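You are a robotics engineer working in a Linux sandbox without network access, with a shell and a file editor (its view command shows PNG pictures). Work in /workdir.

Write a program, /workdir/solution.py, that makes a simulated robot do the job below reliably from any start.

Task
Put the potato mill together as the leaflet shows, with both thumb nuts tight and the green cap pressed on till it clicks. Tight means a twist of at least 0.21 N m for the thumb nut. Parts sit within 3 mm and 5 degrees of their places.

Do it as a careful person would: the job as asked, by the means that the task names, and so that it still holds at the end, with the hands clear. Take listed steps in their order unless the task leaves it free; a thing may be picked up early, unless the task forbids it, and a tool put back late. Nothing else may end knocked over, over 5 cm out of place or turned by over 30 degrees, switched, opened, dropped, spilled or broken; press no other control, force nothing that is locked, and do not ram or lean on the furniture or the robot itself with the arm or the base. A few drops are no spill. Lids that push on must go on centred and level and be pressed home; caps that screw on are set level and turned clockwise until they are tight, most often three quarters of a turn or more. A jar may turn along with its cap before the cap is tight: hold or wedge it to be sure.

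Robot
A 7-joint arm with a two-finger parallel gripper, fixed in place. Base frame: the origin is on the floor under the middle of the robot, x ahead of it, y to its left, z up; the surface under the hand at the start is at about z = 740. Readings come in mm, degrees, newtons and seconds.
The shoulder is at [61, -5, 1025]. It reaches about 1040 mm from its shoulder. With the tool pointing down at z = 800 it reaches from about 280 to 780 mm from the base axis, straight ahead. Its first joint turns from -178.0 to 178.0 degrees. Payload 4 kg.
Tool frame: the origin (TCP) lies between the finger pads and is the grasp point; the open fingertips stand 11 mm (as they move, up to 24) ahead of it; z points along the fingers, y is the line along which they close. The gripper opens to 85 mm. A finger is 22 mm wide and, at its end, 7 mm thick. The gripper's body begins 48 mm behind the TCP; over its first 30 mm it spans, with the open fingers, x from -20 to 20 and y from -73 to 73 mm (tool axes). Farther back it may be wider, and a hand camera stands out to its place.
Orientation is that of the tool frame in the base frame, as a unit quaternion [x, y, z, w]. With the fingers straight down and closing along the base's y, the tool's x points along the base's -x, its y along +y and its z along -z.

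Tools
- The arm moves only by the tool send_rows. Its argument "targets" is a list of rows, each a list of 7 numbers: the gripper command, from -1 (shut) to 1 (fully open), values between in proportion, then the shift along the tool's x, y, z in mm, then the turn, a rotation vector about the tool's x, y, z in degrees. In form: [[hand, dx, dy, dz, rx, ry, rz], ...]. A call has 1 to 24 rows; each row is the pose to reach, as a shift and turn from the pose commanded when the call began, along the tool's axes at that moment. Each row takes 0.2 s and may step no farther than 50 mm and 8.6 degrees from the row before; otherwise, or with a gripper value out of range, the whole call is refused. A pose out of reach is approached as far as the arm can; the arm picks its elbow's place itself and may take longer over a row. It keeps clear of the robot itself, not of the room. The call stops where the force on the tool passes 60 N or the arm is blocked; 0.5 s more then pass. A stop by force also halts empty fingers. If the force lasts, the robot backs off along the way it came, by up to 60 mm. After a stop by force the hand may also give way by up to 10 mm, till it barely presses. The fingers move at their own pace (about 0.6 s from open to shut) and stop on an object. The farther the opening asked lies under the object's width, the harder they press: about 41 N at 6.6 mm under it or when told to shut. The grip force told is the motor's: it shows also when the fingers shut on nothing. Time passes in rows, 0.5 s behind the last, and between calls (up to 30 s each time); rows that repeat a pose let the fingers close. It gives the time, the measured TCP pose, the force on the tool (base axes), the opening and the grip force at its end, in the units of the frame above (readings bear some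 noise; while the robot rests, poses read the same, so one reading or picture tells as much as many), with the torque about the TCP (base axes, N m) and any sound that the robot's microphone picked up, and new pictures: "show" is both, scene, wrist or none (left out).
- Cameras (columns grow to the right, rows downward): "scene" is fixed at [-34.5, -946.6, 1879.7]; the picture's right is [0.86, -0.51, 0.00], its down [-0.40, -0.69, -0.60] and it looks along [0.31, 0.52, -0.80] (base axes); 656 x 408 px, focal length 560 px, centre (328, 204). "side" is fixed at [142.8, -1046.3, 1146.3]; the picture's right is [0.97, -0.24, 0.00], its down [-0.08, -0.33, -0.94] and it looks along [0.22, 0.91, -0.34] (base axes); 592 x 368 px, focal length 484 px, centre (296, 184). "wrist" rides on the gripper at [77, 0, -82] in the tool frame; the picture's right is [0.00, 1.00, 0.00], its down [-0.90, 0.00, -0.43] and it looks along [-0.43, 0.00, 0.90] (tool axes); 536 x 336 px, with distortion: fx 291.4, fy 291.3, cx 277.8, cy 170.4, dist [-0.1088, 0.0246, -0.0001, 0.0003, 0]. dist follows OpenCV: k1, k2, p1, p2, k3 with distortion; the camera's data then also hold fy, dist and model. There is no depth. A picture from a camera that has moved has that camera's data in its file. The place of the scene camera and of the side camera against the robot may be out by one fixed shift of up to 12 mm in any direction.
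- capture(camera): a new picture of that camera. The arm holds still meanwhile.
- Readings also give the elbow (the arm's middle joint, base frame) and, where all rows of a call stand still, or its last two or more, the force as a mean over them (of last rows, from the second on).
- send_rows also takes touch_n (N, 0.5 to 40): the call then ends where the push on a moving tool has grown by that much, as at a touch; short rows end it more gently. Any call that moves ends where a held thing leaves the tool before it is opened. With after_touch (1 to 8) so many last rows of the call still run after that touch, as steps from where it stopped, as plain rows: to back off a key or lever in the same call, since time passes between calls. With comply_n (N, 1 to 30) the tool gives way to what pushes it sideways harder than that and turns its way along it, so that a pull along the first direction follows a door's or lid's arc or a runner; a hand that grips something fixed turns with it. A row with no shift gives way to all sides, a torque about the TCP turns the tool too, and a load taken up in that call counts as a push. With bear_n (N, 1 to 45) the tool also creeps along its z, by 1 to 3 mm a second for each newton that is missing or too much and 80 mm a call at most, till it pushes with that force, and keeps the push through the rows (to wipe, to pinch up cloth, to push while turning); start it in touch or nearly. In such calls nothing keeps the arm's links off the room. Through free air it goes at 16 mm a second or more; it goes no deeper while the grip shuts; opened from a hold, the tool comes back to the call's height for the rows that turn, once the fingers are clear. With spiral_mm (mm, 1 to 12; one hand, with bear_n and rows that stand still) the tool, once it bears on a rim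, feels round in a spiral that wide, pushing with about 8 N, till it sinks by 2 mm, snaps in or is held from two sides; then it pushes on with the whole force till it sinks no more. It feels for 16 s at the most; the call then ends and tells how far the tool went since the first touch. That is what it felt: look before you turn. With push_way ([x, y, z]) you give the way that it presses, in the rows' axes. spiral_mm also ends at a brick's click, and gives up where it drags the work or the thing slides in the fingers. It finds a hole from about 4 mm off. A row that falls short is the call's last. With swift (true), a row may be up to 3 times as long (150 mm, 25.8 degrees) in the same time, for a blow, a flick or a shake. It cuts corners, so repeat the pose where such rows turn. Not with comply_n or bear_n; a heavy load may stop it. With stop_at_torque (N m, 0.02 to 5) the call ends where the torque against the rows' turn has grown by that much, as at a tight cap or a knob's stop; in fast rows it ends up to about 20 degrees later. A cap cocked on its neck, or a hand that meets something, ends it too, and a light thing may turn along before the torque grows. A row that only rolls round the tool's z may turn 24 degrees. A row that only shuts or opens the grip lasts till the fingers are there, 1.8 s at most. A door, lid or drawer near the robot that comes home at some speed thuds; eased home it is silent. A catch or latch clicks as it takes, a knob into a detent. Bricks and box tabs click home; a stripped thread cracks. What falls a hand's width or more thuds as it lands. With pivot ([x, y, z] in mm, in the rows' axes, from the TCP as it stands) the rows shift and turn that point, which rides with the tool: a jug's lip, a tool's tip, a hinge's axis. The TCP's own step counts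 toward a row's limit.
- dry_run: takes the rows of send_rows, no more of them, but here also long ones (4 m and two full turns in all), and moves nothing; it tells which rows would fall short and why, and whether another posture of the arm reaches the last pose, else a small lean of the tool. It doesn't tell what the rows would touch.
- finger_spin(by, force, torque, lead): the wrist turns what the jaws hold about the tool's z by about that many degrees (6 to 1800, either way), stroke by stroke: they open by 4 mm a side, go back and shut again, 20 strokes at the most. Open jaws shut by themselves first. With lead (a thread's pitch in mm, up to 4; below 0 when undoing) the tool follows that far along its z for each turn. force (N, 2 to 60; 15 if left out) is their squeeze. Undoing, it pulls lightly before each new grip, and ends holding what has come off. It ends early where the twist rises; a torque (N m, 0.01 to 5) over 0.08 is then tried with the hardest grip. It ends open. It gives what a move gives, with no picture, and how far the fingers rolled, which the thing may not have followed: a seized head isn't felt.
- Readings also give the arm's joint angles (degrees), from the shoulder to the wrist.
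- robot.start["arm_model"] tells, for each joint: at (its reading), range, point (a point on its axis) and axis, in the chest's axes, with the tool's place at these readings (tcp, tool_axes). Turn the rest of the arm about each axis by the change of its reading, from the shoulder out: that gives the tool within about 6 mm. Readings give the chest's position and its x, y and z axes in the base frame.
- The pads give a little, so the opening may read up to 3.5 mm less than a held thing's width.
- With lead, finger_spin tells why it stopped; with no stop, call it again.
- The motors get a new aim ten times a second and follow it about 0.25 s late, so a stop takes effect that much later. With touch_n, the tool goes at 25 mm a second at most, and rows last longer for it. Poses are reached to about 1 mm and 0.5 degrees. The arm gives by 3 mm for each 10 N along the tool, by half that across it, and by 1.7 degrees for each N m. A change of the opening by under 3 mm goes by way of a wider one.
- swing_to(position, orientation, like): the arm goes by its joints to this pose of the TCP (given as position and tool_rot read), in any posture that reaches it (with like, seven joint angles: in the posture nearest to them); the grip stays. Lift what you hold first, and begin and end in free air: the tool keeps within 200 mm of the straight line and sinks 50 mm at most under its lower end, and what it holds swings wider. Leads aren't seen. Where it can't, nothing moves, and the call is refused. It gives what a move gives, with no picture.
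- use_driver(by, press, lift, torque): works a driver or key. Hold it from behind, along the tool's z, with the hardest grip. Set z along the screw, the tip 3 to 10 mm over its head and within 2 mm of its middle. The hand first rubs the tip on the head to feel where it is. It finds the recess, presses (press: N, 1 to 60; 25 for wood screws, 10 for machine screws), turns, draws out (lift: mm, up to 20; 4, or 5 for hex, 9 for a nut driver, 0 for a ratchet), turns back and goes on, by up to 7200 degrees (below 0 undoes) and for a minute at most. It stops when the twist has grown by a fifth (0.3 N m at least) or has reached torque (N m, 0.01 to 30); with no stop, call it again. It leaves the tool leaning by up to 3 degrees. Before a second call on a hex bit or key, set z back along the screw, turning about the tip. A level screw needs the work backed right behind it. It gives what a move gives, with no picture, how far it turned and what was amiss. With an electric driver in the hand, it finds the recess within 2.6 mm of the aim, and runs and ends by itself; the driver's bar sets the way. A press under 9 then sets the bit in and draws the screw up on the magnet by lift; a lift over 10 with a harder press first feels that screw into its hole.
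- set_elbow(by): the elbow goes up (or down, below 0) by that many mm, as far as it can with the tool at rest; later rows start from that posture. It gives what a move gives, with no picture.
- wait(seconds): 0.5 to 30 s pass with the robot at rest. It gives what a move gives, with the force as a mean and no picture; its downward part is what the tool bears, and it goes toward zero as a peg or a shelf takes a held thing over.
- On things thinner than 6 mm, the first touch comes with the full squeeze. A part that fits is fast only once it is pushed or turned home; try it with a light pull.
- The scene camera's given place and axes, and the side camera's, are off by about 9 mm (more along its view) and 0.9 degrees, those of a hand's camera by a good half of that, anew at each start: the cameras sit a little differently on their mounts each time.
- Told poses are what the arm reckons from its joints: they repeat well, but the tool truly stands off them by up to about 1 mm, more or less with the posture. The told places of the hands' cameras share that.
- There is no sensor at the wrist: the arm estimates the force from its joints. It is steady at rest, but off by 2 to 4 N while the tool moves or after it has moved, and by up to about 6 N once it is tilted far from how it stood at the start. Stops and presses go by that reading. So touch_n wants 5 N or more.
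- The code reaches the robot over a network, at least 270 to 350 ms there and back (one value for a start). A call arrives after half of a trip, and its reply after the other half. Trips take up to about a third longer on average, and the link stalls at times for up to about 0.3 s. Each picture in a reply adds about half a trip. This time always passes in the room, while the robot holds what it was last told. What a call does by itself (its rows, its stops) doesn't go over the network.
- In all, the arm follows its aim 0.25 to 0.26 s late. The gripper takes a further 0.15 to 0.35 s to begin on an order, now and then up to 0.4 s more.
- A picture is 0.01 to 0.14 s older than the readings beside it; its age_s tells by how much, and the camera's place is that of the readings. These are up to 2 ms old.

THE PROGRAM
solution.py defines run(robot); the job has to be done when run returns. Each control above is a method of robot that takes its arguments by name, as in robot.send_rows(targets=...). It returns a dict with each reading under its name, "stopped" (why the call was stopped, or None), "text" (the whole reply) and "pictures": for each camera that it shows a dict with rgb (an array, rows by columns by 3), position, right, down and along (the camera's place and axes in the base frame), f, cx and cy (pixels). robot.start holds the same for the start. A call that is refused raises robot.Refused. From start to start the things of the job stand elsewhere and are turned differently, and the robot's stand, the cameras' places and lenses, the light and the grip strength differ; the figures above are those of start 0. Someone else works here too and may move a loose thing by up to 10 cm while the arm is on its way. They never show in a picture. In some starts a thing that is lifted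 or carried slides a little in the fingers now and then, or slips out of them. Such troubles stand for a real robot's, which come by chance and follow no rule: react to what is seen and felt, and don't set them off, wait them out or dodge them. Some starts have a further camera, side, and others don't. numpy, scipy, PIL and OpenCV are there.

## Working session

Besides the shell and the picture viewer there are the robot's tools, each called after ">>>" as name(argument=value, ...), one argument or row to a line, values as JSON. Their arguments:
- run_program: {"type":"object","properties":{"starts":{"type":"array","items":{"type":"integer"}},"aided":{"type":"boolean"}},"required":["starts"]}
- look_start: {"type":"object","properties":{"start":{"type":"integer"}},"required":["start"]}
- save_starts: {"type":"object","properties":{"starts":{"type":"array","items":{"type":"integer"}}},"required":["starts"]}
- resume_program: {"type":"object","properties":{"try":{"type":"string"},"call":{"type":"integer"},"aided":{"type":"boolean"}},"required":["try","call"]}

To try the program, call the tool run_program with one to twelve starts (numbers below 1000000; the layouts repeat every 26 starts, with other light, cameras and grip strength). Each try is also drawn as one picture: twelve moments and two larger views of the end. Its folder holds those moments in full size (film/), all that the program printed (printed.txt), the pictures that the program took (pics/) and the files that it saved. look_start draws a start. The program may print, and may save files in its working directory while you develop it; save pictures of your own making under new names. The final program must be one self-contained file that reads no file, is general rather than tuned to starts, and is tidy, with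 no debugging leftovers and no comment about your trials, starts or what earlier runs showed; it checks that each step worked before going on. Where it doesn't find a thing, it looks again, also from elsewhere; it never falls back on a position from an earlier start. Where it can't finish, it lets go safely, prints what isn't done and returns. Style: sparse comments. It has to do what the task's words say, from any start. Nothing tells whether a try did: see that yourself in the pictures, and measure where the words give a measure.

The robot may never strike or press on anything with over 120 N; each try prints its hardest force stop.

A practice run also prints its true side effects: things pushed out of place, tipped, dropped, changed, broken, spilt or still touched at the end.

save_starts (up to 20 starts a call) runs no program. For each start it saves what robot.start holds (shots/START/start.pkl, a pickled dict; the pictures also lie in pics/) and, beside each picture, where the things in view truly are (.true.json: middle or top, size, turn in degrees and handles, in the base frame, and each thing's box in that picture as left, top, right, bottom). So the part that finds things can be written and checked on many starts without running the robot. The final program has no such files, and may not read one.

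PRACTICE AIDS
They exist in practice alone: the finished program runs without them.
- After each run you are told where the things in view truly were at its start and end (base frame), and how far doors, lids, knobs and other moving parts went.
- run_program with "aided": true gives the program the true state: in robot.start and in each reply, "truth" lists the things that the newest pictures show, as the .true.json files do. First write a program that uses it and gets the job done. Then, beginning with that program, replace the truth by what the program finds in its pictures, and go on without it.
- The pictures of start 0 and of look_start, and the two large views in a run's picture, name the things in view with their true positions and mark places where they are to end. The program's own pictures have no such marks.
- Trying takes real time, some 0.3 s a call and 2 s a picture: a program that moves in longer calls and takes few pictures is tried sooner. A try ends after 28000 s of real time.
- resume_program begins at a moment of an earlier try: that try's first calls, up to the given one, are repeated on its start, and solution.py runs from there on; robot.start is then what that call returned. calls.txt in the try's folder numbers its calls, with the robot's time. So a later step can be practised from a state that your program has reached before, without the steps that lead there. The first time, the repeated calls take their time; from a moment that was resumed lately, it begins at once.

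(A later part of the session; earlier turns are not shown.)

>>> run_program(
  starts=[64,65,66,67,68,69,70,71,72,73,74,75],
)

```text
start 64: the program ran to its end; ended at 1529 s after 643 calls; force stops 0; side effects: none; picture: runs/029_start64/film.png
truly, at the start (base frame, mm): mill base middle [518.0, -142.0, 821.0], turned -3.0 degrees; catch bowl middle [331.0, 207.0, 766.0], turned 174.0 degrees; mill hopper middle [548.0, 267.0, 766.0], turned 16.0 degrees; sieve disc middle [363.0, -296.0, 749.0], turned 177.0 degrees; paddle spindle middle [580.0, -274.0, 798.0], turned 163.0 degrees; brass collar middle [457.0, -499.0, 752.0], turned 103.0 degrees; black sleeve middle [346.0, -103.0, 770.0], turned 121.0 degrees; cream sleeve middle [363.0, -214.0, 766.0], turned -168.0 degrees; black sleeve middle [391.0, -443.0, 770.0], turned -60.0 degrees; cream sleeve middle [420.0, -376.0, 766.0], turned -171.0 degrees; bridge bar middle [288.0, -51.0, 746.0], turned -91.0 degrees; mill crank middle [690.0, -449.0, 765.0], turned 168.0 degrees; thumb nut middle [242.0, -317.0, 747.0], turned 140.0 degrees; thumb nut middle [315.0, -425.0, 747.0], turned -27.0 degrees; end cap middle [342.0, -168.0, 749.0], turned -136.0 degrees; parts stand middle [528.0, -365.0, 756.0], turned -90.0 degrees
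truly, at the end (base frame, mm): mill base middle [518.0, -143.0, 821.0], turned -4.0 degrees; catch bowl middle [518.0, -143.0, 784.0], turned 108.0 degrees; mill hopper middle [518.0, -142.0, 844.0], turned -3.0 degrees; sieve disc middle [518.0, -143.0, 831.0], turned 158.0 degrees; paddle spindle middle [518.0, -142.0, 872.0], turned 177.0 degrees; brass collar middle [519.0, -142.0, 865.0], turned 55.0 degrees; black sleeve middle [613.0, -149.0, 788.0], turned 105.0 degrees; cream sleeve middle [612.0, -149.0, 852.0], turned -112.0 degrees; black sleeve middle [424.0, -137.0, 788.0], turned -19.0 degrees; cream sleeve middle [425.0, -137.0, 852.0], turned -145.0 degrees; bridge bar middle [519.0, -142.0, 884.0], turned -4.0 degrees; mill crank middle [517.0, -141.0, 919.0], turned 177.0 degrees; thumb nut middle [612.0, -148.0, 897.0], turned 117.0 degrees; thumb nut middle [425.0, -137.0, 897.0], turned -77.0 degrees; end cap middle [504.0, -162.0, 835.0], turned -154.0 degrees; leaflet middle [759.0, -95.0, 873.0], turned -90.0 degrees
bowl: it does not show in its place
sieve disc: the grip missed it
bridge: it slipped out of the fingers
cap: it did not click
Stopped at the cap: no grip was found for it. Not done: cap.

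start 65: the program ran to its end; ended at 1365 s after 539 calls; force stops 0; side effects: none; picture: runs/029_start65/film.png
truly, at the start (base frame, mm): mill base middle [95.0, 585.0, 821.0], turned 0.0 degrees; catch bowl middle [-269.0, 483.0, 766.0], turned -12.0 degrees; mill hopper middle [-174.0, 641.0, 766.0], turned 0.0 degrees; sieve disc middle [301.0, 456.0, 749.0], turned 13.0 degrees; paddle spindle middle [323.0, 708.0, 788.0], turned -1.0 degrees; brass collar middle [221.0, 687.0, 752.0], turned 93.0 degrees; black sleeve middle [177.0, 697.0, 770.0], turned -48.0 degrees; cream sleeve middle [40.0, 715.0, 766.0], turned 104.0 degrees; black sleeve middle [288.0, 566.0, 780.0], turned -163.0 degrees; cream sleeve middle [433.0, 525.0, 766.0], turned -142.0 degrees; bridge bar middle [54.0, 401.0, 746.0], turned -173.0 degrees; mill crank middle [498.0, 428.0, 765.0], turned -79.0 degrees; thumb nut middle [436.0, 442.0, 747.0], turned -23.0 degrees; thumb nut middle [512.0, 576.0, 747.0], turned 58.0 degrees; end cap middle [-74.0, 541.0, 749.0], turned -60.0 degrees
truly, at the end (base frame, mm): mill base middle [95.0, 585.0, 821.0], turned 0.0 degrees; catch bowl middle [95.0, 586.0, 784.0], turned -102.0 degrees; mill hopper middle [95.0, 585.0, 844.0], turned 0.0 degrees; sieve disc middle [95.0, 585.0, 831.0], turned 44.0 degrees; paddle spindle middle [95.0, 585.0, 872.0], turned 0.0 degrees; brass collar middle [95.0, 585.0, 865.0], turned 47.0 degrees; black sleeve middle [2.0, 585.0, 788.0], turned -97.0 degrees; cream sleeve middle [1.0, 585.0, 852.0], turned 119.0 degrees; black sleeve middle [190.0, 584.0, 788.0], turned -126.0 degrees; cream sleeve middle [189.0, 585.0, 852.0], turned 173.0 degrees; bridge bar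 middle [95.0, 585.0, 884.0], turned 180.0 degrees; mill crank middle [93.0, 584.0, 919.0], turned -180.0 degrees; thumb nut middle [189.0, 585.0, 897.0], turned -82.0 degrees; thumb nut middle [1.0, 585.0, 897.0], turned 31.0 degrees; end cap middle [94.0, 585.0, 918.0], turned -120.0 degrees; leaflet middle [151.0, 841.0, 873.0], turned 0.0 degrees
The mill is put together: both nuts are tight and the cap has clicked.

start 66: the program ran to its end; ended at 961 s after 418 calls; force stops 0; side effects: none; picture: runs/029_start66/film.png
truly, at the start (base frame, mm): mill base middle [84.0, 603.0, 821.0], turned -1.0 degrees; catch bowl middle [-191.0, 403.0, 766.0], turned 4.0 degrees; mill hopper middle [-260.0, 620.0, 766.0], turned 136.0 degrees; sieve disc middle [287.0, 410.0, 749.0], turned 0.0 degrees; paddle spindle middle [203.0, 415.0, 788.0], turned -103.0 degrees; brass collar middle [522.0, 521.0, 752.0], turned 123.0 degrees; black sleeve middle [387.0, 534.0, 770.0], turned -34.0 degrees; cream sleeve middle [235.0, 573.0, 766.0], turned -26.0 degrees; black sleeve middle [467.0, 366.0, 770.0], turned -90.0 degrees; cream sleeve middle [489.0, 770.0, 766.0], turned -160.0 degrees; bridge bar middle [5.0, 471.0, 746.0], turned -15.0 degrees; mill crank middle [510.0, 638.0, 765.0], turned -86.0 degrees; thumb nut middle [147.0, 436.0, 747.0], turned 107.0 degrees; thumb nut middle [401.0, 476.0, 747.0], turned -111.0 degrees; end cap middle [-78.0, 572.0, 749.0], turned -78.0 degrees
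truly, at the end (base frame, mm): mill base middle [84.0, 602.0, 821.0], turned -1.0 degrees; catch bowl middle [84.0, 603.0, 784.0], turned -87.0 degrees; mill hopper middle [85.0, 602.0, 844.0], turned 179.0 degrees; sieve disc middle [84.0, 602.0, 831.0], turned 66.0 degrees; paddle spindle middle [85.0, 602.0, 872.0], turned -1.0 degrees; brass collar middle [85.0, 602.0, 865.0], turned 149.0 degrees; black sleeve middle [178.0, 601.0, 788.0], turned -15.0 degrees; cream sleeve middle [178.0, 601.0, 852.0], turned -27.0 degrees; black sleeve middle [-10.0, 604.0, 788.0], turned -119.0 degrees; cream sleeve middle [-10.0, 604.0, 852.0], turned 154.0 degrees; bridge bar middle [84.0, 602.0, 884.0], turned 179.0 degrees; mill crank middle [86.0, 601.0, 919.0], turned -1.0 degrees; thumb nut middle [-10.0, 604.0, 897.0], turned 180.0 degrees; thumb nut middle [178.0, 600.0, 897.0], turned 174.0 degrees; end cap middle [85.0, 601.0, 918.0], turned -155.0 degrees; leaflet middle [119.0, 812.0, 873.0], turned 2.0 degrees
The mill is put together: both nuts are tight and the cap has clicked.

start 67: the program ran to its end; ended at 1336 s after 524 calls; force stops 0; side effects: none; picture: runs/029_start67/film.png
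truly, at the start (base frame, mm): mill base middle [189.0, 545.0, 821.0], turned 90.0 degrees; catch bowl middle [-103.0, 348.0, 766.0], turned -17.0 degrees; mill hopper middle [-139.0, 572.0, 766.0], turned 67.0 degrees; sieve disc middle [395.0, 380.0, 749.0], turned 0.0 degrees; paddle spindle middle [507.0, 741.0, 788.0], turned 70.0 degrees; brass collar middle [309.0, 658.0, 752.0], turned -47.0 degrees; black sleeve middle [30.0, 669.0, 770.0], turned 99.0 degrees; cream sleeve middle [320.0, 487.0, 766.0], turned -92.0 degrees; black sleeve middle [498.0, 457.0, 770.0], turned -50.0 degrees; cream sleeve middle [377.0, 461.0, 766.0], turned -65.0 degrees; bridge bar middle [159.0, 355.0, 746.0], turned 13.0 degrees; mill crank middle [554.0, 434.0, 765.0], turned -89.0 degrees; thumb nut middle [445.0, 464.0, 747.0], turned -12.0 degrees; thumb nut middle [366.0, 291.0, 747.0], turned -121.0 degrees; end cap middle [33.0, 523.0, 749.0], turned -104.0 degrees
truly, at the end (base frame, mm): mill base middle [188.0, 545.0, 821.0], turned 90.0 degrees; catch bowl middle [190.0, 546.0, 784.0], turned -64.0 degrees; mill hopper middle [187.0, 545.0, 844.0], turned 90.0 degrees; sieve disc middle [188.0, 546.0, 831.0], turned 16.0 degrees; paddle spindle middle [188.0, 545.0, 872.0], turned 91.0 degrees; brass collar middle [187.0, 545.0, 865.0], turned -92.0 degrees; black sleeve middle [188.0, 451.0, 788.0], turned 52.0 degrees; cream sleeve middle [187.0, 450.0, 852.0], turned -36.0 degrees; black sleeve middle [188.0, 639.0, 788.0], turned -26.0 degrees; cream sleeve middle [188.0, 638.0, 852.0], turned -48.0 degrees; bridge bar middle [188.0, 544.0, 884.0], turned 90.0 degrees; mill crank middle [187.0, 543.0, 919.0], turned -89.0 degrees; thumb nut middle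 [188.0, 451.0, 897.0], turned -9.0 degrees; thumb nut middle [188.0, 639.0, 897.0], turned -104.0 degrees; end cap middle [187.0, 544.0, 918.0], turned -165.0 degrees; leaflet middle [195.0, 801.0, 873.0], turned -1.0 degrees
The mill is put together: both nuts are tight and the cap has clicked.

start 68: the program ran to its end; ended at 984 s after 427 calls; force stops 0; side effects: none; picture: runs/029_start68/film.png
truly, at the start (base frame, mm): mill base middle [115.0, 543.0, 821.0], turned -1.0 degrees; catch bowl middle [-197.0, 387.0, 766.0], turned 136.0 degrees; mill hopper middle [-136.0, 568.0, 766.0], turned 6.0 degrees; sieve disc middle [70.0, 329.0, 749.0], turned 94.0 degrees; paddle spindle middle [443.0, 428.0, 788.0], turned -29.0 degrees; brass collar middle [254.0, 420.0, 752.0], turned 122.0 degrees; black sleeve middle [214.0, 662.0, 770.0], turned 141.0 degrees; cream sleeve middle [575.0, 411.0, 766.0], turned -114.0 degrees; black sleeve middle [369.0, 364.0, 770.0], turned 23.0 degrees; cream sleeve middle [540.0, 662.0, 766.0], turned 68.0 degrees; bridge bar middle [61.0, 418.0, 746.0], turned 4.0 degrees; mill crank middle [478.0, 342.0, 765.0], turned 2.0 degrees; thumb nut middle [347.0, 432.0, 747.0], turned -26.0 degrees; thumb nut middle [523.0, 439.0, 747.0], turned 66.0 degrees; end cap middle [-120.0, 703.0, 749.0], turned 18.0 degrees; parts stand middle [415.0, 577.0, 756.0], turned 0.0 degrees
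truly, at the end (base frame, mm): mill base middle [115.0, 543.0, 821.0], turned -1.0 degrees; catch bowl middle [115.0, 543.0, 784.0], turned 30.0 degrees; mill hopper middle [115.0, 543.0, 844.0], turned -1.0 degrees; sieve disc middle [115.0, 543.0, 831.0], turned 95.0 degrees; paddle spindle middle [115.0, 543.0, 872.0], turned 0.0 degrees; brass collar middle [115.0, 543.0, 865.0], turned 166.0 degrees; black sleeve middle [21.0, 545.0, 788.0], turned 105.0 degrees; cream sleeve middle [209.0, 542.0, 852.0], turned -176.0 degrees; black sleeve middle [209.0, 542.0, 788.0], turned 47.0 degrees; cream sleeve middle [21.0, 545.0, 852.0], turned 23.0 degrees; bridge bar middle [115.0, 543.0, 884.0], turned -1.0 degrees; mill crank middle [117.0, 543.0, 919.0], turned 0.0 degrees; thumb nut middle [21.0, 544.0, 897.0], turned 52.0 degrees; thumb nut middle [209.0, 542.0, 897.0], turned 9.0 degrees; end cap middle [116.0, 543.0, 918.0], turned 2.0 degrees; leaflet middle [176.0, 797.0, 873.0], turned -2.0 degrees
The mill is put together: both nuts are tight and the cap has clicked.

start 69: the program ran to its end; ended at 1012 s after 424 calls; force stops 0; side effects: none; picture: runs/029_start69/film.png
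truly, at the start (base frame, mm): mill base middle [173.0, 654.0, 821.0], turned -178.0 degrees; catch bowl middle [-150.0, 471.0, 766.0], turned -77.0 degrees; mill hopper middle [-185.0, 664.0, 766.0], turned -1.0 degrees; sieve disc middle [318.0, 428.0, 749.0], turned 2.0 degrees; paddle spindle middle [216.0, 394.0, 788.0], turned 137.0 degrees; brass collar middle [493.0, 504.0, 752.0], turned -48.0 degrees; black sleeve middle [464.0, 724.0, 770.0], turned -19.0 degrees; cream sleeve middle [522.0, 451.0, 766.0], turned 60.0 degrees; black sleeve middle [435.0, 506.0, 770.0], turned 24.0 degrees; cream sleeve middle [474.0, 429.0, 766.0], turned 135.0 degrees; bridge bar middle [60.0, 467.0, 746.0], turned 32.0 degrees; mill crank middle [330.0, 514.0, 765.0], turned 6.0 degrees; thumb nut middle [421.0, 432.0, 747.0], turned 120.0 degrees; thumb nut middle [450.0, 362.0, 747.0], turned -46.0 degrees; end cap middle [-2.0, 689.0, 749.0], turned 84.0 degrees; parts stand middle [415.0, 627.0, 756.0], turned 0.0 degrees
truly, at the end (base frame, mm): mill base middle [173.0, 654.0, 821.0], turned -178.0 degrees; catch bowl middle [175.0, 652.0, 784.0], turned 179.0 degrees; mill hopper middle [173.0, 655.0, 844.0], turned 2.0 degrees; sieve disc middle [172.0, 654.0, 831.0], turned 35.0 degrees; paddle spindle middle [173.0, 654.0, 872.0], turned -177.0 degrees; brass collar middle [173.0, 654.0, 865.0], turned -16.0 degrees; black sleeve middle [80.0, 651.0, 788.0], turned -5.0 degrees; cream sleeve middle [79.0, 651.0, 852.0], turned -48.0 degrees; black sleeve middle [268.0, 658.0, 788.0], turned 81.0 degrees; cream sleeve middle [267.0, 658.0, 852.0], turned 107.0 degrees; bridge bar middle [173.0, 654.0, 884.0], turned 2.0 degrees; mill crank middle [175.0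, 654.0, 919.0], turned 3.0 degrees; thumb nut middle [267.0, 658.0, 897.0], turned 79.0 degrees; thumb nut middle [79.0, 651.0, 897.0], turned -75.0 degrees; end cap middle [174.0, 654.0, 919.0], turned 146.0 degrees; leaflet middle [152.0, 865.0, 873.0], turned 1.0 degrees
The mill is put together: both nuts are tight and the cap has clicked.

start 70: the program ran to its end; ended at 1067 s after 457 calls; force stops 0; side effects: none; picture: runs/029_start70/film.png
truly, at the start (base frame, mm): mill base middle [139.0, 469.0, 821.0], turned -9.0 degrees; catch bowl middle [-136.0, 349.0, 766.0], turned -38.0 degrees; mill hopper middle [-199.0, 586.0, 766.0], turned -81.0 degrees; sieve disc middle [430.0, 285.0, 749.0], turned 127.0 degrees; paddle spindle middle [435.0, 718.0, 788.0], turned -166.0 degrees; brass collar middle [297.0, 371.0, 752.0], turned 112.0 degrees; black sleeve middle [359.0, 606.0, 749.0], turned -176.0 degrees; cream sleeve middle [449.0, 379.0, 766.0], turned -33.0 degrees; black sleeve middle [465.0, 664.0, 770.0], turned 94.0 degrees; cream sleeve middle [507.0, 497.0, 776.0], turned 173.0 degrees; bridge bar middle [136.0, 318.0, 746.0], turned 4.0 degrees; mill crank middle [552.0, 363.0, 765.0], turned 74.0 degrees; thumb nut middle [139.0, 255.0, 747.0], turned 31.0 degrees; thumb nut middle [522.0, 621.0, 747.0], turned 146.0 degrees; end cap middle [-67.0, 544.0, 749.0], turned 140.0 degrees; leaflet middle [156.0, 747.0, 873.0], turned -1.0 degrees
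truly, at the end (base frame, mm): mill base middle [139.0, 469.0, 821.0], turned -9.0 degrees; catch bowl middle [137.0, 471.0, 784.0], turned 13.0 degrees; mill hopper middle [138.0, 468.0, 844.0], turned -9.0 degrees; sieve disc middle [139.0, 469.0, 831.0], turned 163.0 degrees; paddle spindle middle [138.0, 469.0, 872.0], turned -9.0 degrees; brass collar middle [138.0, 468.0, 865.0], turned -166.0 degrees; black sleeve middle [231.0, 454.0, 788.0], turned -136.0 degrees; cream sleeve middle [46.0, 484.0, 852.0], turned 79.0 degrees; black sleeve middle [46.0, 484.0, 788.0], turned 97.0 degrees; cream sleeve middle [231.0, 454.0, 852.0], turned 134.0 degrees; bridge bar middle [138.0, 469.0, 884.0], turned -9.0 degrees; mill crank middle [135.0, 470.0, 919.0], turned 170.0 degrees; thumb nut middle [46.0, 483.0, 897.0], turned 85.0 degrees; thumb nut middle [232.0, 454.0, 897.0], turned 156.0 degrees; end cap middle [136.0, 469.0, 918.0], turned 102.0 degrees; leaflet middle [156.0, 747.0, 873.0], turned -1.0 degrees
bowl: it does not show in its place
The mill is put together: both nuts are tight and the cap has clicked.

start 71: the program ran to its end; ended at 1045 s after 449 calls; force stops 0; side effects: none; picture: runs/029_start71/film.png
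truly, at the start (base frame, mm): mill base middle [196.0, 533.0, 821.0], turned -4.0 degrees; catch bowl middle [-111.0, 379.0, 766.0], turned 122.0 degrees; mill hopper middle [-162.0, 620.0, 766.0], turned 136.0 degrees; sieve disc middle [425.0, 392.0, 749.0], turned -4.0 degrees; paddle spindle middle [465.0, 532.0, 798.0], turned -111.0 degrees; brass collar middle [370.0, 472.0, 752.0], turned -164.0 degrees; black sleeve middle [170.0, 682.0, 770.0], turned -94.0 degrees; cream sleeve middle [572.0, 428.0, 766.0], turned -105.0 degrees; black sleeve middle [300.0, 669.0, 770.0], turned -14.0 degrees; cream sleeve middle [621.0, 400.0, 766.0], turned 49.0 degrees; bridge bar middle [135.0, 389.0, 746.0], turned -18.0 degrees; mill crank middle [629.0, 553.0, 765.0], turned 93.0 degrees; thumb nut middle [522.0, 413.0, 747.0], turned -155.0 degrees; thumb nut middle [316.0, 335.0, 747.0], turned -1.0 degrees; end cap middle [81.0, 310.0, 749.0], turned -113.0 degrees
truly, at the end (base frame, mm): mill base middle [196.0, 532.0, 821.0], turned -4.0 degrees; catch bowl middle [195.0, 531.0, 784.0], turned 4.0 degrees; mill hopper middle [197.0, 532.0, 844.0], turned -4.0 degrees; sieve disc middle [196.0, 532.0, 831.0], turned 39.0 degrees; paddle spindle middle [195.0, 532.0, 872.0], turned -4.0 degrees; brass collar middle [195.0, 532.0, 865.0], turned -93.0 degrees; black sleeve middle [290.0, 526.0, 788.0], turned -76.0 degrees; cream sleeve middle [103.0, 538.0, 852.0], turned -107.0 degrees; black sleeve middle [103.0, 539.0, 788.0], turned 8.0 degrees; cream sleeve middle [290.0, 525.0, 852.0], turned -57.0 degrees; bridge bar middle [196.0, 533.0, 884.0], turned 176.0 degrees; mill crank middle [193.0, 532.0, 919.0], turned 176.0 degrees; thumb nut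 middle [102.0, 539.0, 897.0], turned 141.0 degrees; thumb nut middle [290.0, 526.0, 897.0], turned -66.0 degrees; end cap middle [194.0, 532.0, 918.0], turned -117.0 degrees; leaflet middle [195.0, 809.0, 873.0], turned 0.0 degrees
bowl: it is not where it was
The mill is put together: both nuts are tight and the cap has clicked.

start 72: the program ran to its end; ended at 1032 s after 437 calls; force stops 0; side effects: none; picture: runs/029_start72/film.png
truly, at the start (base frame, mm): mill base middle [195.0, 553.0, 821.0], turned 9.0 degrees; catch bowl middle [-110.0, 407.0, 766.0], turned -111.0 degrees; mill hopper middle [-133.0, 642.0, 766.0], turned 105.0 degrees; sieve disc middle [393.0, 317.0, 749.0], turned 20.0 degrees; paddle spindle middle [532.0, 712.0, 788.0], turned -160.0 degrees; brass collar middle [280.0, 397.0, 752.0], turned -78.0 degrees; black sleeve middle [600.0, 384.0, 770.0], turned -149.0 degrees; cream sleeve middle [609.0, 548.0, 766.0], turned -63.0 degrees; black sleeve middle [633.0, 751.0, 770.0], turned 150.0 degrees; cream sleeve middle [550.0, 371.0, 766.0], turned -94.0 degrees; bridge bar middle [141.0, 388.0, 746.0], turned 5.0 degrees; mill crank middle [575.0, 469.0, 765.0], turned -18.0 degrees; thumb nut middle [501.0, 390.0, 747.0], turned 43.0 degrees; thumb nut middle [366.0, 443.0, 747.0], turned -120.0 degrees; end cap middle [-1.0, 344.0, 749.0], turned 130.0 degrees
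truly, at the end (base frame, mm): mill base middle [195.0, 553.0, 821.0], turned 9.0 degrees; catch bowl middle [196.0, 552.0, 784.0], turned 154.0 degrees; mill hopper middle [194.0, 553.0, 844.0], turned 9.0 degrees; sieve disc middle [195.0, 553.0, 831.0], turned 77.0 degrees; paddle spindle middle [196.0, 553.0, 872.0], turned -170.0 degrees; brass collar middle [195.0, 552.0, 865.0], turned -24.0 degrees; black sleeve middle [288.0, 568.0, 788.0], turned -79.0 degrees; cream sleeve middle [102.0, 539.0, 852.0], turned -86.0 degrees; black sleeve middle [102.0, 539.0, 788.0], turned -129.0 degrees; cream sleeve middle [287.0, 568.0, 852.0], turned -99.0 degrees; bridge bar middle [195.0, 552.0, 884.0], turned 9.0 degrees; mill crank middle [197.0, 553.0, 919.0], turned 9.0 degrees; thumb nut middle [288.0, 567.0, 897.0], turned -9.0 degrees; thumb nut middle [102.0, 538.0, 897.0], turned 170.0 degrees; end cap middle [196.0, 553.0, 918.0], turned 138.0 degrees; leaflet middle [203.0, 801.0, 873.0], turned 2.0 degrees
The mill is put together: both nuts are tight and the cap has clicked.

start 73: the program ran to its end; ended at 1731 s after 639 calls; force stops 0; side effects: none; picture: runs/029_start73/film.png
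truly, at the start (base frame, mm): mill base middle [-13.0, 529.0, 821.0], turned 4.0 degrees; catch bowl middle [-173.0, 347.0, 766.0], turned -13.0 degrees; mill hopper middle [-294.0, 554.0, 766.0], turned -98.0 degrees; sieve disc middle [255.0, 362.0, 749.0], turned -6.0 degrees; paddle spindle middle [380.0, 685.0, 788.0], turned -63.0 degrees; brass collar middle [153.0, 614.0, 752.0], turned -135.0 degrees; black sleeve middle [311.0, 491.0, 780.0], turned -149.0 degrees; cream sleeve middle [269.0, 443.0, 766.0], turned 145.0 degrees; black sleeve middle [293.0, 245.0, 770.0], turned 180.0 degrees; cream sleeve middle [465.0, 511.0, 766.0], turned -142.0 degrees; bridge bar middle [53.0, 360.0, 746.0], turned 3.0 degrees; mill crank middle [371.0, 356.0, 765.0], turned -67.0 degrees; thumb nut middle [306.0, 656.0, 747.0], turned -163.0 degrees; thumb nut middle [205.0, 272.0, 747.0], turned -91.0 degrees; end cap middle [55.0, 415.0, 749.0], turned 152.0 degrees; parts stand middle [300.0, 538.0, 756.0], turned 1.0 degrees
truly, at the end (base frame, mm): mill base middle [-13.0, 528.0, 821.0], turned 4.0 degrees; catch bowl middle [-13.0, 529.0, 784.0], turned 35.0 degrees; mill hopper middle [-14.0, 529.0, 844.0], turned -176.0 degrees; sieve disc middle [-14.0, 528.0, 831.0], turned 27.0 degrees; paddle spindle middle [-13.0, 527.0, 872.0], turned 3.0 degrees; brass collar middle [-14.0, 527.0, 865.0], turned -41.0 degrees; black sleeve middle [81.0, 535.0, 788.0], turned -102.0 degrees; cream sleeve middle [81.0, 535.0, 852.0], turned 104.0 degrees; black sleeve middle [-107.0, 522.0, 788.0], turned -101.0 degrees; cream sleeve middle [-107.0, 521.0, 852.0], turned -94.0 degrees; bridge bar middle [-13.0, 528.0, 884.0], turned -176.0 degrees; mill crank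 middle [-12.0, 527.0, 919.0], turned 3.0 degrees; thumb nut middle [-107.0, 521.0, 897.0], turned -11.0 degrees; thumb nut middle [81.0, 535.0, 897.0], turned -148.0 degrees; end cap middle [-13.0, 528.0, 918.0], turned -98.0 degrees; leaflet middle [45.0, 759.0, 873.0], turned 0.0 degrees
spindle: it is not where it was
The mill is put together: both nuts are tight and the cap has clicked.

start 74: the program ran to its end; ended at 1595 s after 636 calls; force stops 0; side effects: none; picture: runs/029_start74/film.png
truly, at the start (base frame, mm): mill base middle [120.0, 490.0, 821.0], turned -91.0 degrees; catch bowl middle [-36.0, 422.0, 766.0], turned 80.0 degrees; mill hopper middle [-154.0, 646.0, 766.0], turned -14.0 degrees; sieve disc middle [529.0, 332.0, 749.0], turned -3.0 degrees; paddle spindle middle [315.0, 315.0, 788.0], turned 100.0 degrees; brass collar middle [504.0, 419.0, 752.0], turned -124.0 degrees; black sleeve middle [269.0, 385.0, 770.0], turned 178.0 degrees; cream sleeve middle [357.0, 395.0, 766.0], turned -2.0 degrees; black sleeve middle [454.0, 352.0, 770.0], turned 171.0 degrees; cream sleeve middle [405.0, 270.0, 766.0], turned 2.0 degrees; bridge bar middle [160.0, 330.0, 746.0], turned -1.0 degrees; mill crank middle [571.0, 645.0, 765.0], turned -154.0 degrees; thumb nut middle [205.0, 271.0, 747.0], turned -47.0 degrees; thumb nut middle [627.0, 557.0, 747.0], turned 129.0 degrees; end cap middle [266.0, 432.0, 749.0], turned -157.0 degrees; parts stand middle [465.0, 527.0, 756.0], turned 0.0 degrees
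truly, at the end (base frame, mm): mill base middle [119.0, 489.0, 821.0], turned -91.0 degrees; catch bowl middle [120.0, 490.0, 784.0], turned 34.0 degrees; mill hopper middle [118.0, 489.0, 844.0], turned 89.0 degrees; sieve disc middle [119.0, 489.0, 831.0], turned 51.0 degrees; paddle spindle middle [119.0, 489.0, 872.0], turned 88.0 degrees; brass collar middle [119.0, 489.0, 865.0], turned -107.0 degrees; black sleeve middle [117.0, 396.0, 788.0], turned -166.0 degrees; cream sleeve middle [120.0, 583.0, 852.0], turned 10.0 degrees; black sleeve middle [120.0, 583.0, 788.0], turned -150.0 degrees; cream sleeve middle [118.0, 396.0, 852.0], turned 32.0 degrees; bridge bar middle [118.0, 489.0, 884.0], turned 89.0 degrees; mill crank middle [119.0, 487.0, 919.0], turned -92.0 degrees; thumb nut middle [118.0, 395.0, 897.0], turned 2.0 degrees; thumb nut middle [120.0, 583.0, 897.0], turned 158.0 degrees; end cap middle [118.0, 489.0, 918.0], turned -79.0 degrees; leaflet middle [224.0, 760.0, 873.0], turned 2.0 degrees
bowl: it does not show in its place
brass collar: it slipped out of the fingers
thumb nut: the grip missed it
thumb nut: it slipped out of the fingers
The mill is put together: both nuts are tight and the cap has clicked.

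start 75: the program ran to its end; ended at 3340 s after 1159 calls; force stops 0; side effects: none; picture: runs/029_start75/film.png
truly, at the start (base frame, mm): mill base middle [51.0, 500.0, 821.0], turned -11.0 degrees; catch bowl middle [-250.0, 382.0, 766.0], turned -133.0 degrees; mill hopper middle [-214.0, 654.0, 766.0], turned -83.0 degrees; sieve disc middle [191.0, 277.0, 749.0], turned 131.0 degrees; paddle spindle middle [396.0, 733.0, 788.0], turned -57.0 degrees; brass collar middle [392.0, 272.0, 752.0], turned -113.0 degrees; black sleeve middle [253.0, 421.0, 770.0], turned -31.0 degrees; cream sleeve middle [412.0, 637.0, 766.0], turned 110.0 degrees; black sleeve middle [369.0, 660.0, 770.0], turned -110.0 degrees; cream sleeve middle [372.0, 620.0, 749.0], turned 174.0 degrees; bridge bar middle [-30.0, 294.0, 746.0], turned 166.0 degrees; mill crank middle [348.0, 424.0, 765.0], turned 5.0 degrees; thumb nut middle [322.0, 360.0, 747.0], turned -12.0 degrees; thumb nut middle [485.0, 448.0, 747.0], turned 11.0 degrees; end cap middle [51.0, 619.0, 749.0], turned 64.0 degrees; parts stand middle [351.0, 530.0, 756.0], turned 1.0 degrees
truly, at the end (base frame, mm): mill base middle [50.0, 498.0, 821.0], turned -12.0 degrees; catch bowl middle [50.0, 499.0, 784.0], turned -101.0 degrees; mill hopper middle [49.0, 498.0, 844.0], turned -12.0 degrees; sieve disc middle [49.0, 498.0, 831.0], turned 149.0 degrees; paddle spindle middle [50.0, 498.0, 872.0], turned -13.0 degrees; brass collar middle [49.0, 498.0, 865.0], turned -110.0 degrees; black sleeve middle [-43.0, 517.0, 788.0], turned 21.0 degrees; cream sleeve middle [-42.0, 517.0, 852.0], turned -129.0 degrees; black sleeve middle [142.0, 478.0, 788.0], turned -130.0 degrees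; cream sleeve middle [142.0, 478.0, 852.0], turned 27.0 degrees; bridge bar middle [50.0, 497.0, 884.0], turned 168.0 degrees; mill crank middle [348.0, 424.0, 765.0], turned 5.0 degrees; thumb nut middle [-42.0, 517.0, 897.0], turned 41.0 degrees; thumb nut middle [142.0, 478.0, 897.0], turned -10.0 degrees; end cap middle [-189.0, 501.0, 749.0], turned 153.0 degrees; parts stand middle [351.0, 530.0, 756.0], turned 0.0 degrees
spindle: it does not go on
bridge: it slipped out of the fingers
thumb nut: it slipped out of the fingers
Stopped at the thumb nut: it is not tight on the bridge. Not done: thumb nut, crank, cap.
```

```bash
cd /workdir; cp solution.py solution_029.py; ls runs/029_start64 | head; ls runs/029_start64/pics | wc -l; grep -n -i "heard\|stopped" runs/029_start64/calls.txt | tail -5 | cut -c1-200; tail -120 runs/029_start64/calls.txt | cut -c1-170
```

```text
calls.txt
film
film.png
pics
printed.txt
solution.py
268
513 1227.3 s send_rows
514 1230.0 s send_rows
515 1231.7 s send_rows
516 1233.5 s send_rows
517 1236.3 s send_rows
518 1242.5 s swing_to
519 1244.5 s send_rows
520 1244.9 s capture
521 1247.5 s send_rows
522 1249.9 s send_rows
523 1251.7 s send_rows
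524 1253.3 s send_rows
525 1254.9 s send_rows
526 1256.4 s send_rows
527 1257.9 s send_rows
528 1259.6 s swing_to
529 1260.0 s capture
530 1262.5 s swing_to
531 1262.9 s capture
532 1265.0 s send_rows
533 1265.4 s capture
534 1268.7 s swing_to
535 1269.0 s capture
536 1272.6 s send_rows
537 1275.0 s swing_to
538 1276.7 s send_rows
539 1277.0 s capture
540 1279.7 s send_rows
541 1282.4 s send_rows
542 1283.8 s send_rows
543 1285.9 s send_rows
544 1289.3 s send_rows
545 1292.2 s swing_to
546 1293.6 s send_rows
547 1294.0 s capture
548 1296.3 s send_rows
549 1296.7 s capture
550 1299.3 s send_rows
551 1302.3 s send_rows
552 1303.9 s send_rows
553 1305.2 s send_rows
554 1305.5 s capture
555 1308.5 s send_rows
556 1311.6 s send_rows
557 1313.5 s send_rows
558 1315.1 s send_rows
559 1316.8 s send_rows
560 1318.5 s send_rows
561 1320.1 s send_rows
562 1324.4 s send_rows
563 1326.9 s send_rows
564 1328.0 s send_rows
565 1329.2 s send_rows
566 1333.5 s send_rows
567 1335.9 s send_rows
568 1337.1 s send_rows
569 1338.3 s send_rows
570 1342.6 s send_rows
571 1345.1 s send_rows
572 1346.5 s send_rows
573 1348.0 s send_rows
574 1349.9 s send_rows
575 1353.9 s swing_to
576 1354.2 s capture
577 1356.4 s send_rows
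578 1356.8 s capture
579 1359.6 s send_rows
580 1360.0 s capture
581 1364.3 s send_rows
582 1369.8 s swing_to
583 1370.1 s capture
584 1371.8 s send_rows
585 1375.2 s swing_to
586 1376.6 s send_rows
587 1376.9 s capture
588 1380.1 s swing_to
589 1380.5 s capture
590 1383.3 s swing_to
591 1383.6 s capture
592 1388.7 s send_rows
593 1391.7 s swing_to
594 1392.0 s capture
595 1396.8 s swing_to
596 1397.1 s capture
597 1399.2 s swing_to
598 1399.5 s capture
599 1401.6 s swing_to
600 1402.0 s capture
601 1408.0 s swing_to
602 1408.3 s capture
603 1414.3 s swing_to
604 1414.7 s capture
605 1417.0 s swing_to
606 1417.4 s capture
607 1419.2 s swing_to
608 1419.5 s capture
609 1426.0 s send_rows
610 1432.4 s swing_to
611 1433.7 s send_rows
612 1434.0 s capture
613 1435.5 s send_rows
614 1440.5 s swing_to
615 1441.7 s send_rows
616 1442.0 s capture
617 1445.3 s swing_to
618 1445.7 s capture
619 1448.4 s swing_to
620 1448.8 s capture
621 1480.0 s send_rows
622 1483.5 s swing_to
623 1483.9 s capture
624 1485.6 s send_rows
625 1488.8 s swing_to
626 1490.2 s send_rows
627 1490.6 s capture
628 1493.8 s swing_to
629 1494.1 s capture
630 1496.9 s swing_to
631 1497.3 s capture
632 1528.7 s send_rows
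```

View /workdir/runs/029_start75/film.png

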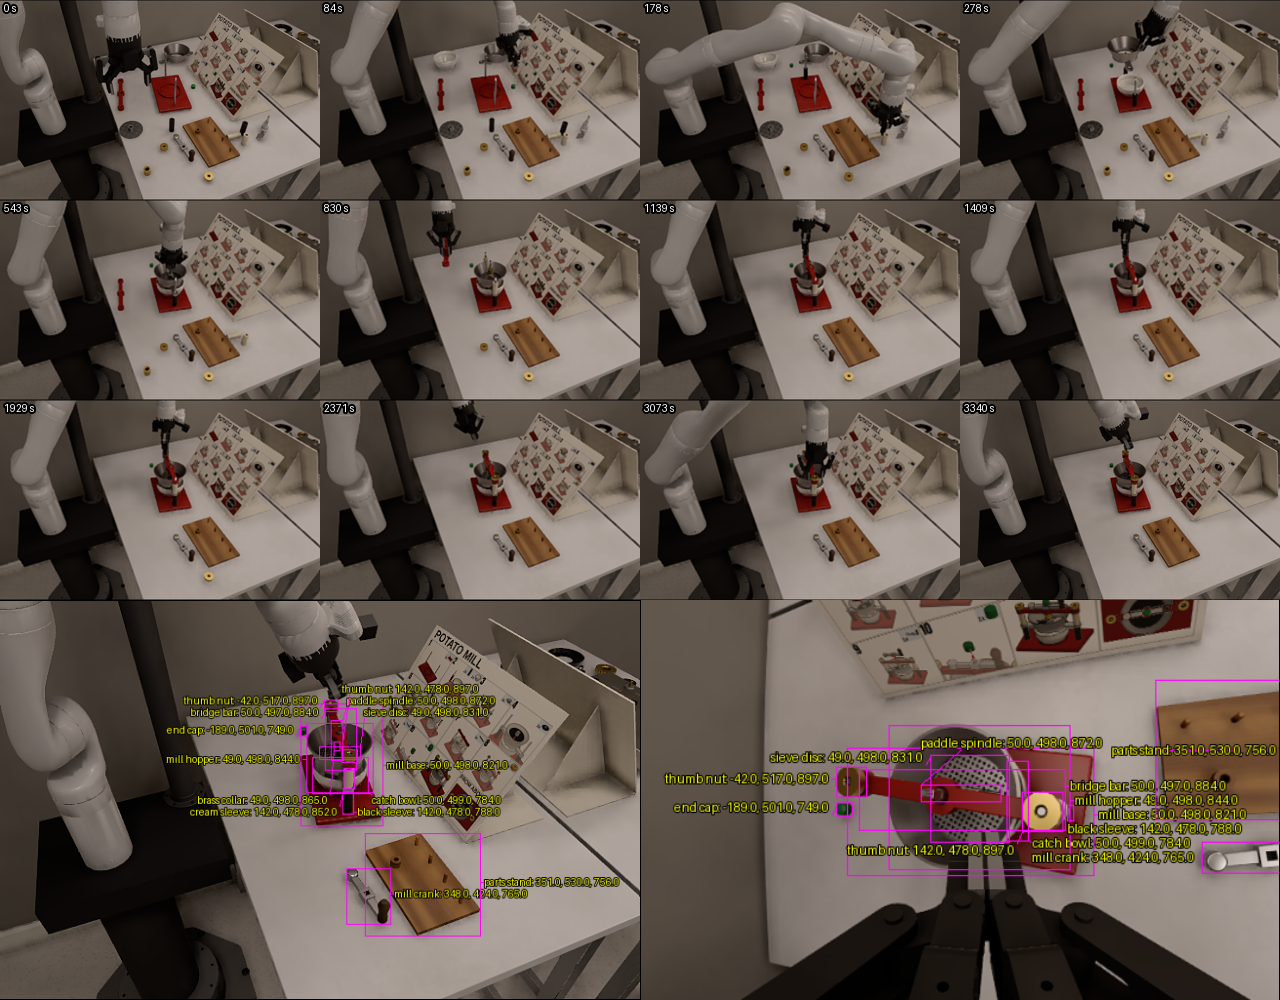

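```bash
cd /workdir; ls runs/029_start75/pics | tail -6; f=$(ls runs/029_start75/pics/*.json | tail -1); cat $f | head -c 900; echo; python - <<'EOF'
import re
L=[l.split() for l in open('runs/029_start75/calls.txt') if l[0].isdigit()]
out=[];prev=0
for l in L:
    t=float(l[1]); 
    if t>900: out.append(f"{'['+l[0]+']' if l[3]=='capture' else ''}{l[3][:2] if l[3]!='send_rows' else ''}{t-prev:.1f}" if l[3]!='capture' else f"\n[{l[0]}@{t:.0f}]")
    prev=t
print(' '.join(out))
EOF
```

```text
916_wrist.json
916_wrist.png
919_wrist.json
919_wrist.png
921_wrist.json
921_wrist.png
{"position": [186.4, 480.7, 1090.4], "right": [0.9282, -0.0323, -0.3706], "down": [-0.0511, -0.9979, -0.0412], "along": [-0.3685, 0.0572, -0.9279], "f": 291.4, "cx": 277.8, "cy": 170.4, "fy": 291.3, "dist": [-0.1088, 0.0246, -0.0001, 0.0003, 0], "model": "radial", "age_s": 0.101}
4.1 sw2.5 1.4 
[406@905] 2.8 2.6 2.0 2.0 2.8 sw3.5 1.3 
[414@922] 2.2 
[416@925] 1.8 2.5 1.5 1.6 1.8 
[422@934] 1.8 sw3.3 2.7 1.6 8.3 7.2 7.3 7.5 7.3 7.1 7.5 7.5 7.5 7.3 7.3 7.3 7.5 1.8 1.5 6.1 1.5 3.3 1.6 6.0 1.6 3.2 1.5 5.7 1.9 3.3 2.0 6.0 1.5 3.4 2.1 6.0 1.9 3.3 2.1 5.7 1.4 3.3 1.9 5.7 1.6 3.3 2.0 6.2 1.4 3.3 1.6 6.1 1.7 3.3 1.5 5.7 1.4 3.3 2.0 5.7 1.6 3.3 2.1 5.8 1.4 3.4 2.2 5.7 1.5 3.3 2.0 5.3 1.7 3.3 2.2 6.1 1.5 3.3 1.4 5.4 1.4 3.4 1.6 6.4 1.5 3.2 1.5 7.7 1.6 3.3 2.0 6.5 1.5 3.3 2.0 6.1 1.5 3.4 2.1 
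[522@1298] 1.9 1.8 
[525@1303] sw3.3 
[527@1306] 3.5 
[529@1310] 2.8 sw3.6 2.7 1.7 8.0 7.3 7.7 7.5 1.7 2.1 5.7 1.9 3.3 1.5 5.3 1.5 3.3 1.4 5.8 1.4 3.3 1.7 5.6 1.5 3.3 2.1 5.3 1.5 3.3 1.5 6.5 1.9 3.3 2.0 5.6 1.7 3.3 2.1 5.6 1.5 3.2 2.2 5.7 1.3 3.4 1.5 5.3 1.5 3.2 1.7 5.3 1.5 3.3 2.1 5.3 1.4 3.3 2.0 5.2 1.5 3.2 1.4 5.3 1.6 3.3 1.9 5.3 1.4 3.5 2.0 5.3 1.8 3.3 2.0 6.8 1.5 3.3 2.0 7.0 1.5 3.4 1.7 6.5 1.5 3.3 1.5 6.4 1.5 3.3 2.1 
[620@1604] 2.3 2.0 
[623@1609] sw3.4 
[625@1612] 3.7 
[627@1616] 2.6 sw3.5 3.0 1.7 8.0 7.3 7.6 7.3 7.1 7.5 7.4 7.6 7.4 7.6 7.5 7.3 7.3 1.7 1.6 6.5 1.5 3.2 1.5 6.5 1.4 3.3 1.5 6.8 1.5 3.3 1.7 6.6 1.6 3.2 2.0 6.2 1.5 3.4 1.8 6.6 1.5 3.2 1.5 6.5 1.5 3.3 2.0 6.5 1.5 3.3 1.4 6.5 1.3 3.4 1.6 6.5 1.5 3.3 1.6 6.6 1.5 3.3 1.5 6.1 1.5 3.3 1.5 6.5 1.4 3.4 2.0 6.9 2.0 3.3 2.0 6.0 1.5 3.3 2.0 6.5 1.5 3.3 1.5 8.1 1.6 3.2 1.7 1.4 1.6 1.3 2.0 5.7 1.5 2.6 1.5 1.4 1.5 1.3 2.3 
[727@1974] 1.8 sw4.0 1.5 
[731@1982] 2.8 2.7 2.0 1.9 2.0 sw2.6 
[738@1996] 2.0 
[740@1999] 2.3 2.4 1.5 1.8 1.7 
[746@2009] 2.1 1.5 2.6 1.7 6.9 6.9 6.7 6.9 6.6 6.6 6.3 6.6 6.5 6.8 6.5 6.8 6.8 1.6 1.7 5.7 1.9 3.5 2.0 6.1 1.9 3.4 2.2 5.7 1.8 3.3 2.0 5.3 2.0 3.2 2.3 5.7 1.3 3.3 1.6 5.7 2.0 3.2 2.1 5.7 1.9 3.4 1.9 5.7 1.9 3.2 1.7 6.2 1.4 3.3 1.5 5.3 1.9 3.3 1.9 5.3 2.1 3.3 1.7 5.7 2.0 3.3 1.7 6.1 1.9 3.3 2.0 5.8 1.5 3.3 1.5 5.8 2.2 3.3 1.7 6.3 2.0 3.5 2.0 6.5 2.0 3.2 1.5 6.9 1.9 3.4 2.0 7.2 1.9 3.3 2.0 5.7 1.6 3.1 2.3 
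[846@2367] 1.8 sw2.4 
[849@2371] sw3.3 
[851@2375] 3.6 
[853@2379] 2.8 sw3.3 2.7 1.7 7.3 7.2 6.8 6.9 1.7 2.1 5.7 1.5 3.3 1.5 5.2 1.5 3.3 1.5 5.7 1.5 3.3 2.0 5.3 1.3 3.3 1.9 5.3 1.5 3.2 1.5 5.3 1.5 3.3 1.5 5.6 1.6 3.4 2.0 5.4 1.4 3.3 1.6 5.7 1.5 3.2 2.0 5.2 1.3 3.3 1.6 5.3 1.5 3.4 1.4 5.2 1.6 3.3 1.4 5.4 1.4 3.3 1.5 5.3 1.5 3.3 1.5 5.3 1.5 3.2 1.8 5.4 1.9 3.3 2.1 6.1 1.5 3.3 2.0 6.1 1.5 3.3 2.0 6.0 1.9 3.3 2.0 6.5 1.8 3.2 2.2 
[944@2664] 1.8 sw2.4 
[947@2669] sw3.3 
[949@2673] 3.6 
[951@2676] 2.8 sw3.3 2.7 1.7 6.8 6.7 6.5 6.4 6.6 6.6 6.6 6.4 6.5 6.7 6.3 6.3 6.7 1.6 1.5 5.4 1.4 3.5 2.0 5.4 1.5 3.2 2.0 5.4 1.5 3.4 1.4 5.3 1.5 3.3 1.7 5.3 1.5 3.2 1.5 5.3 2.4 3.3 2.0 5.4 1.9 3.4 2.1 5.4 1.5 3.5 1.4 5.4 1.9 3.3 1.7 5.3 1.4 3.3 2.2 5.4 1.5 3.2 1.5 5.3 1.4 3.3 2.0 5.4 1.5 3.2 1.7 5.3 1.4 3.3 2.0 5.3 1.6 3.4 2.2 5.2 1.6 3.3 2.0 6.5 1.5 3.3 2.0 6.0 1.9 3.3 2.0 6.5 1.5 3.3 2.1 6.0 1.7 3.3 2.3 
[1051@3022] 1.9 sw2.4 
[1054@3027] sw3.4 
[1056@3031] 4.3 
[1058@3035] 3.3 sw3.3 2.9 1.7 7.4 6.9 1.9 1.5 1.6 7.3 1.6 1.9 5.3 1.7 3.4 1.4 5.3 1.5 3.3 2.0 5.4 1.6 3.3 2.1 5.3 1.5 3.2 1.5 5.7 1.5 3.3 1.5 5.4 1.5 3.3 1.6 5.4 1.9 3.3 2.0 5.8 1.7 3.3 1.6 5.7 2.2 3.3 1.5 5.2 1.9 3.3 2.0 5.4 1.6 3.3 1.5 5.3 1.7 3.3 1.5 5.3 1.5 3.2 2.1 5.3 1.3 3.2 1.9 5.7 1.4 3.4 2.0 5.7 1.6 3.3 2.0 6.1 1.5 3.3 2.1 6.4 1.9 3.3 2.2 6.9 1.6 3.3 1.4 6.5 1.7 3.2 2.1 
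[1151@3325] 2.0 sw2.5 
[1154@3330] sw3.4 
[1156@3333] 3.6 
[1158@3337] 2.3
```

```bash
cd /workdir; python - <<'EOF'
import cv2,numpy as np,os
d='runs/029_start64/pics/'
fs=sorted((f for f in os.listdir(d) if f.endswith('png')),key=lambda f:int(f.split('_')[0]))
print(fs[-45:])
EOF
ls runs/029_start64/film
```

```text
['478_wrist.png', '480_wrist.png', '486_wrist.png', '533_wrist.png', '537_wrist.png', '544_wrist.png', '547_wrist.png', '556_wrist.png', '561_wrist.png', '563_wrist.png', '565_wrist.png', '572_wrist.png', '577_wrist.png', '585_wrist.png', '594_wrist.png', '596_wrist.png', '598_wrist.png', '600_wrist.png', '604_wrist.png', '613_wrist.png', '615_wrist.png', '620_wrist.png', '643_wrist.png', '645_wrist.png', '647_wrist.png', '650_wrist.png', '654_wrist.png', '656_wrist.png', '658_wrist.png', '661_wrist.png', '663_wrist.png', '665_wrist.png', '667_wrist.png', '669_wrist.png', '671_wrist.png', '673_wrist.png', '675_wrist.png', '680_wrist.png', '684_wrist.png', '686_wrist.png', '688_wrist.png', '691_wrist.png', '695_wrist.png', '697_wrist.png', '699_wrist.png']
00_0s.png
01_44s.png
02_109s.png
03_173s.png
04_259s.png
05_357s.png
06_500s.png
07_697s.png
08_914s.png
09_1132s.png
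10_1350s.png
11_1529s.png
```

```bash
cd /workdir; python - <<'EOF'
import cv2,numpy as np
d='runs/029_start64/pics/'
ims=[cv2.imread(f'{d}{n}_wrist.png') for n in (585,613,615,620,643,647)]
ims=[cv2.resize(i[20:320,130:430],None,fx=1.7,fy=1.7,interpolation=cv2.INTER_CUBIC) for i in ims]
cv2.imwrite('/tmp/a.png',np.vstack([np.hstack(ims[:3]),np.hstack(ims[3:])]))
EOF
```

```text
(no output)
```

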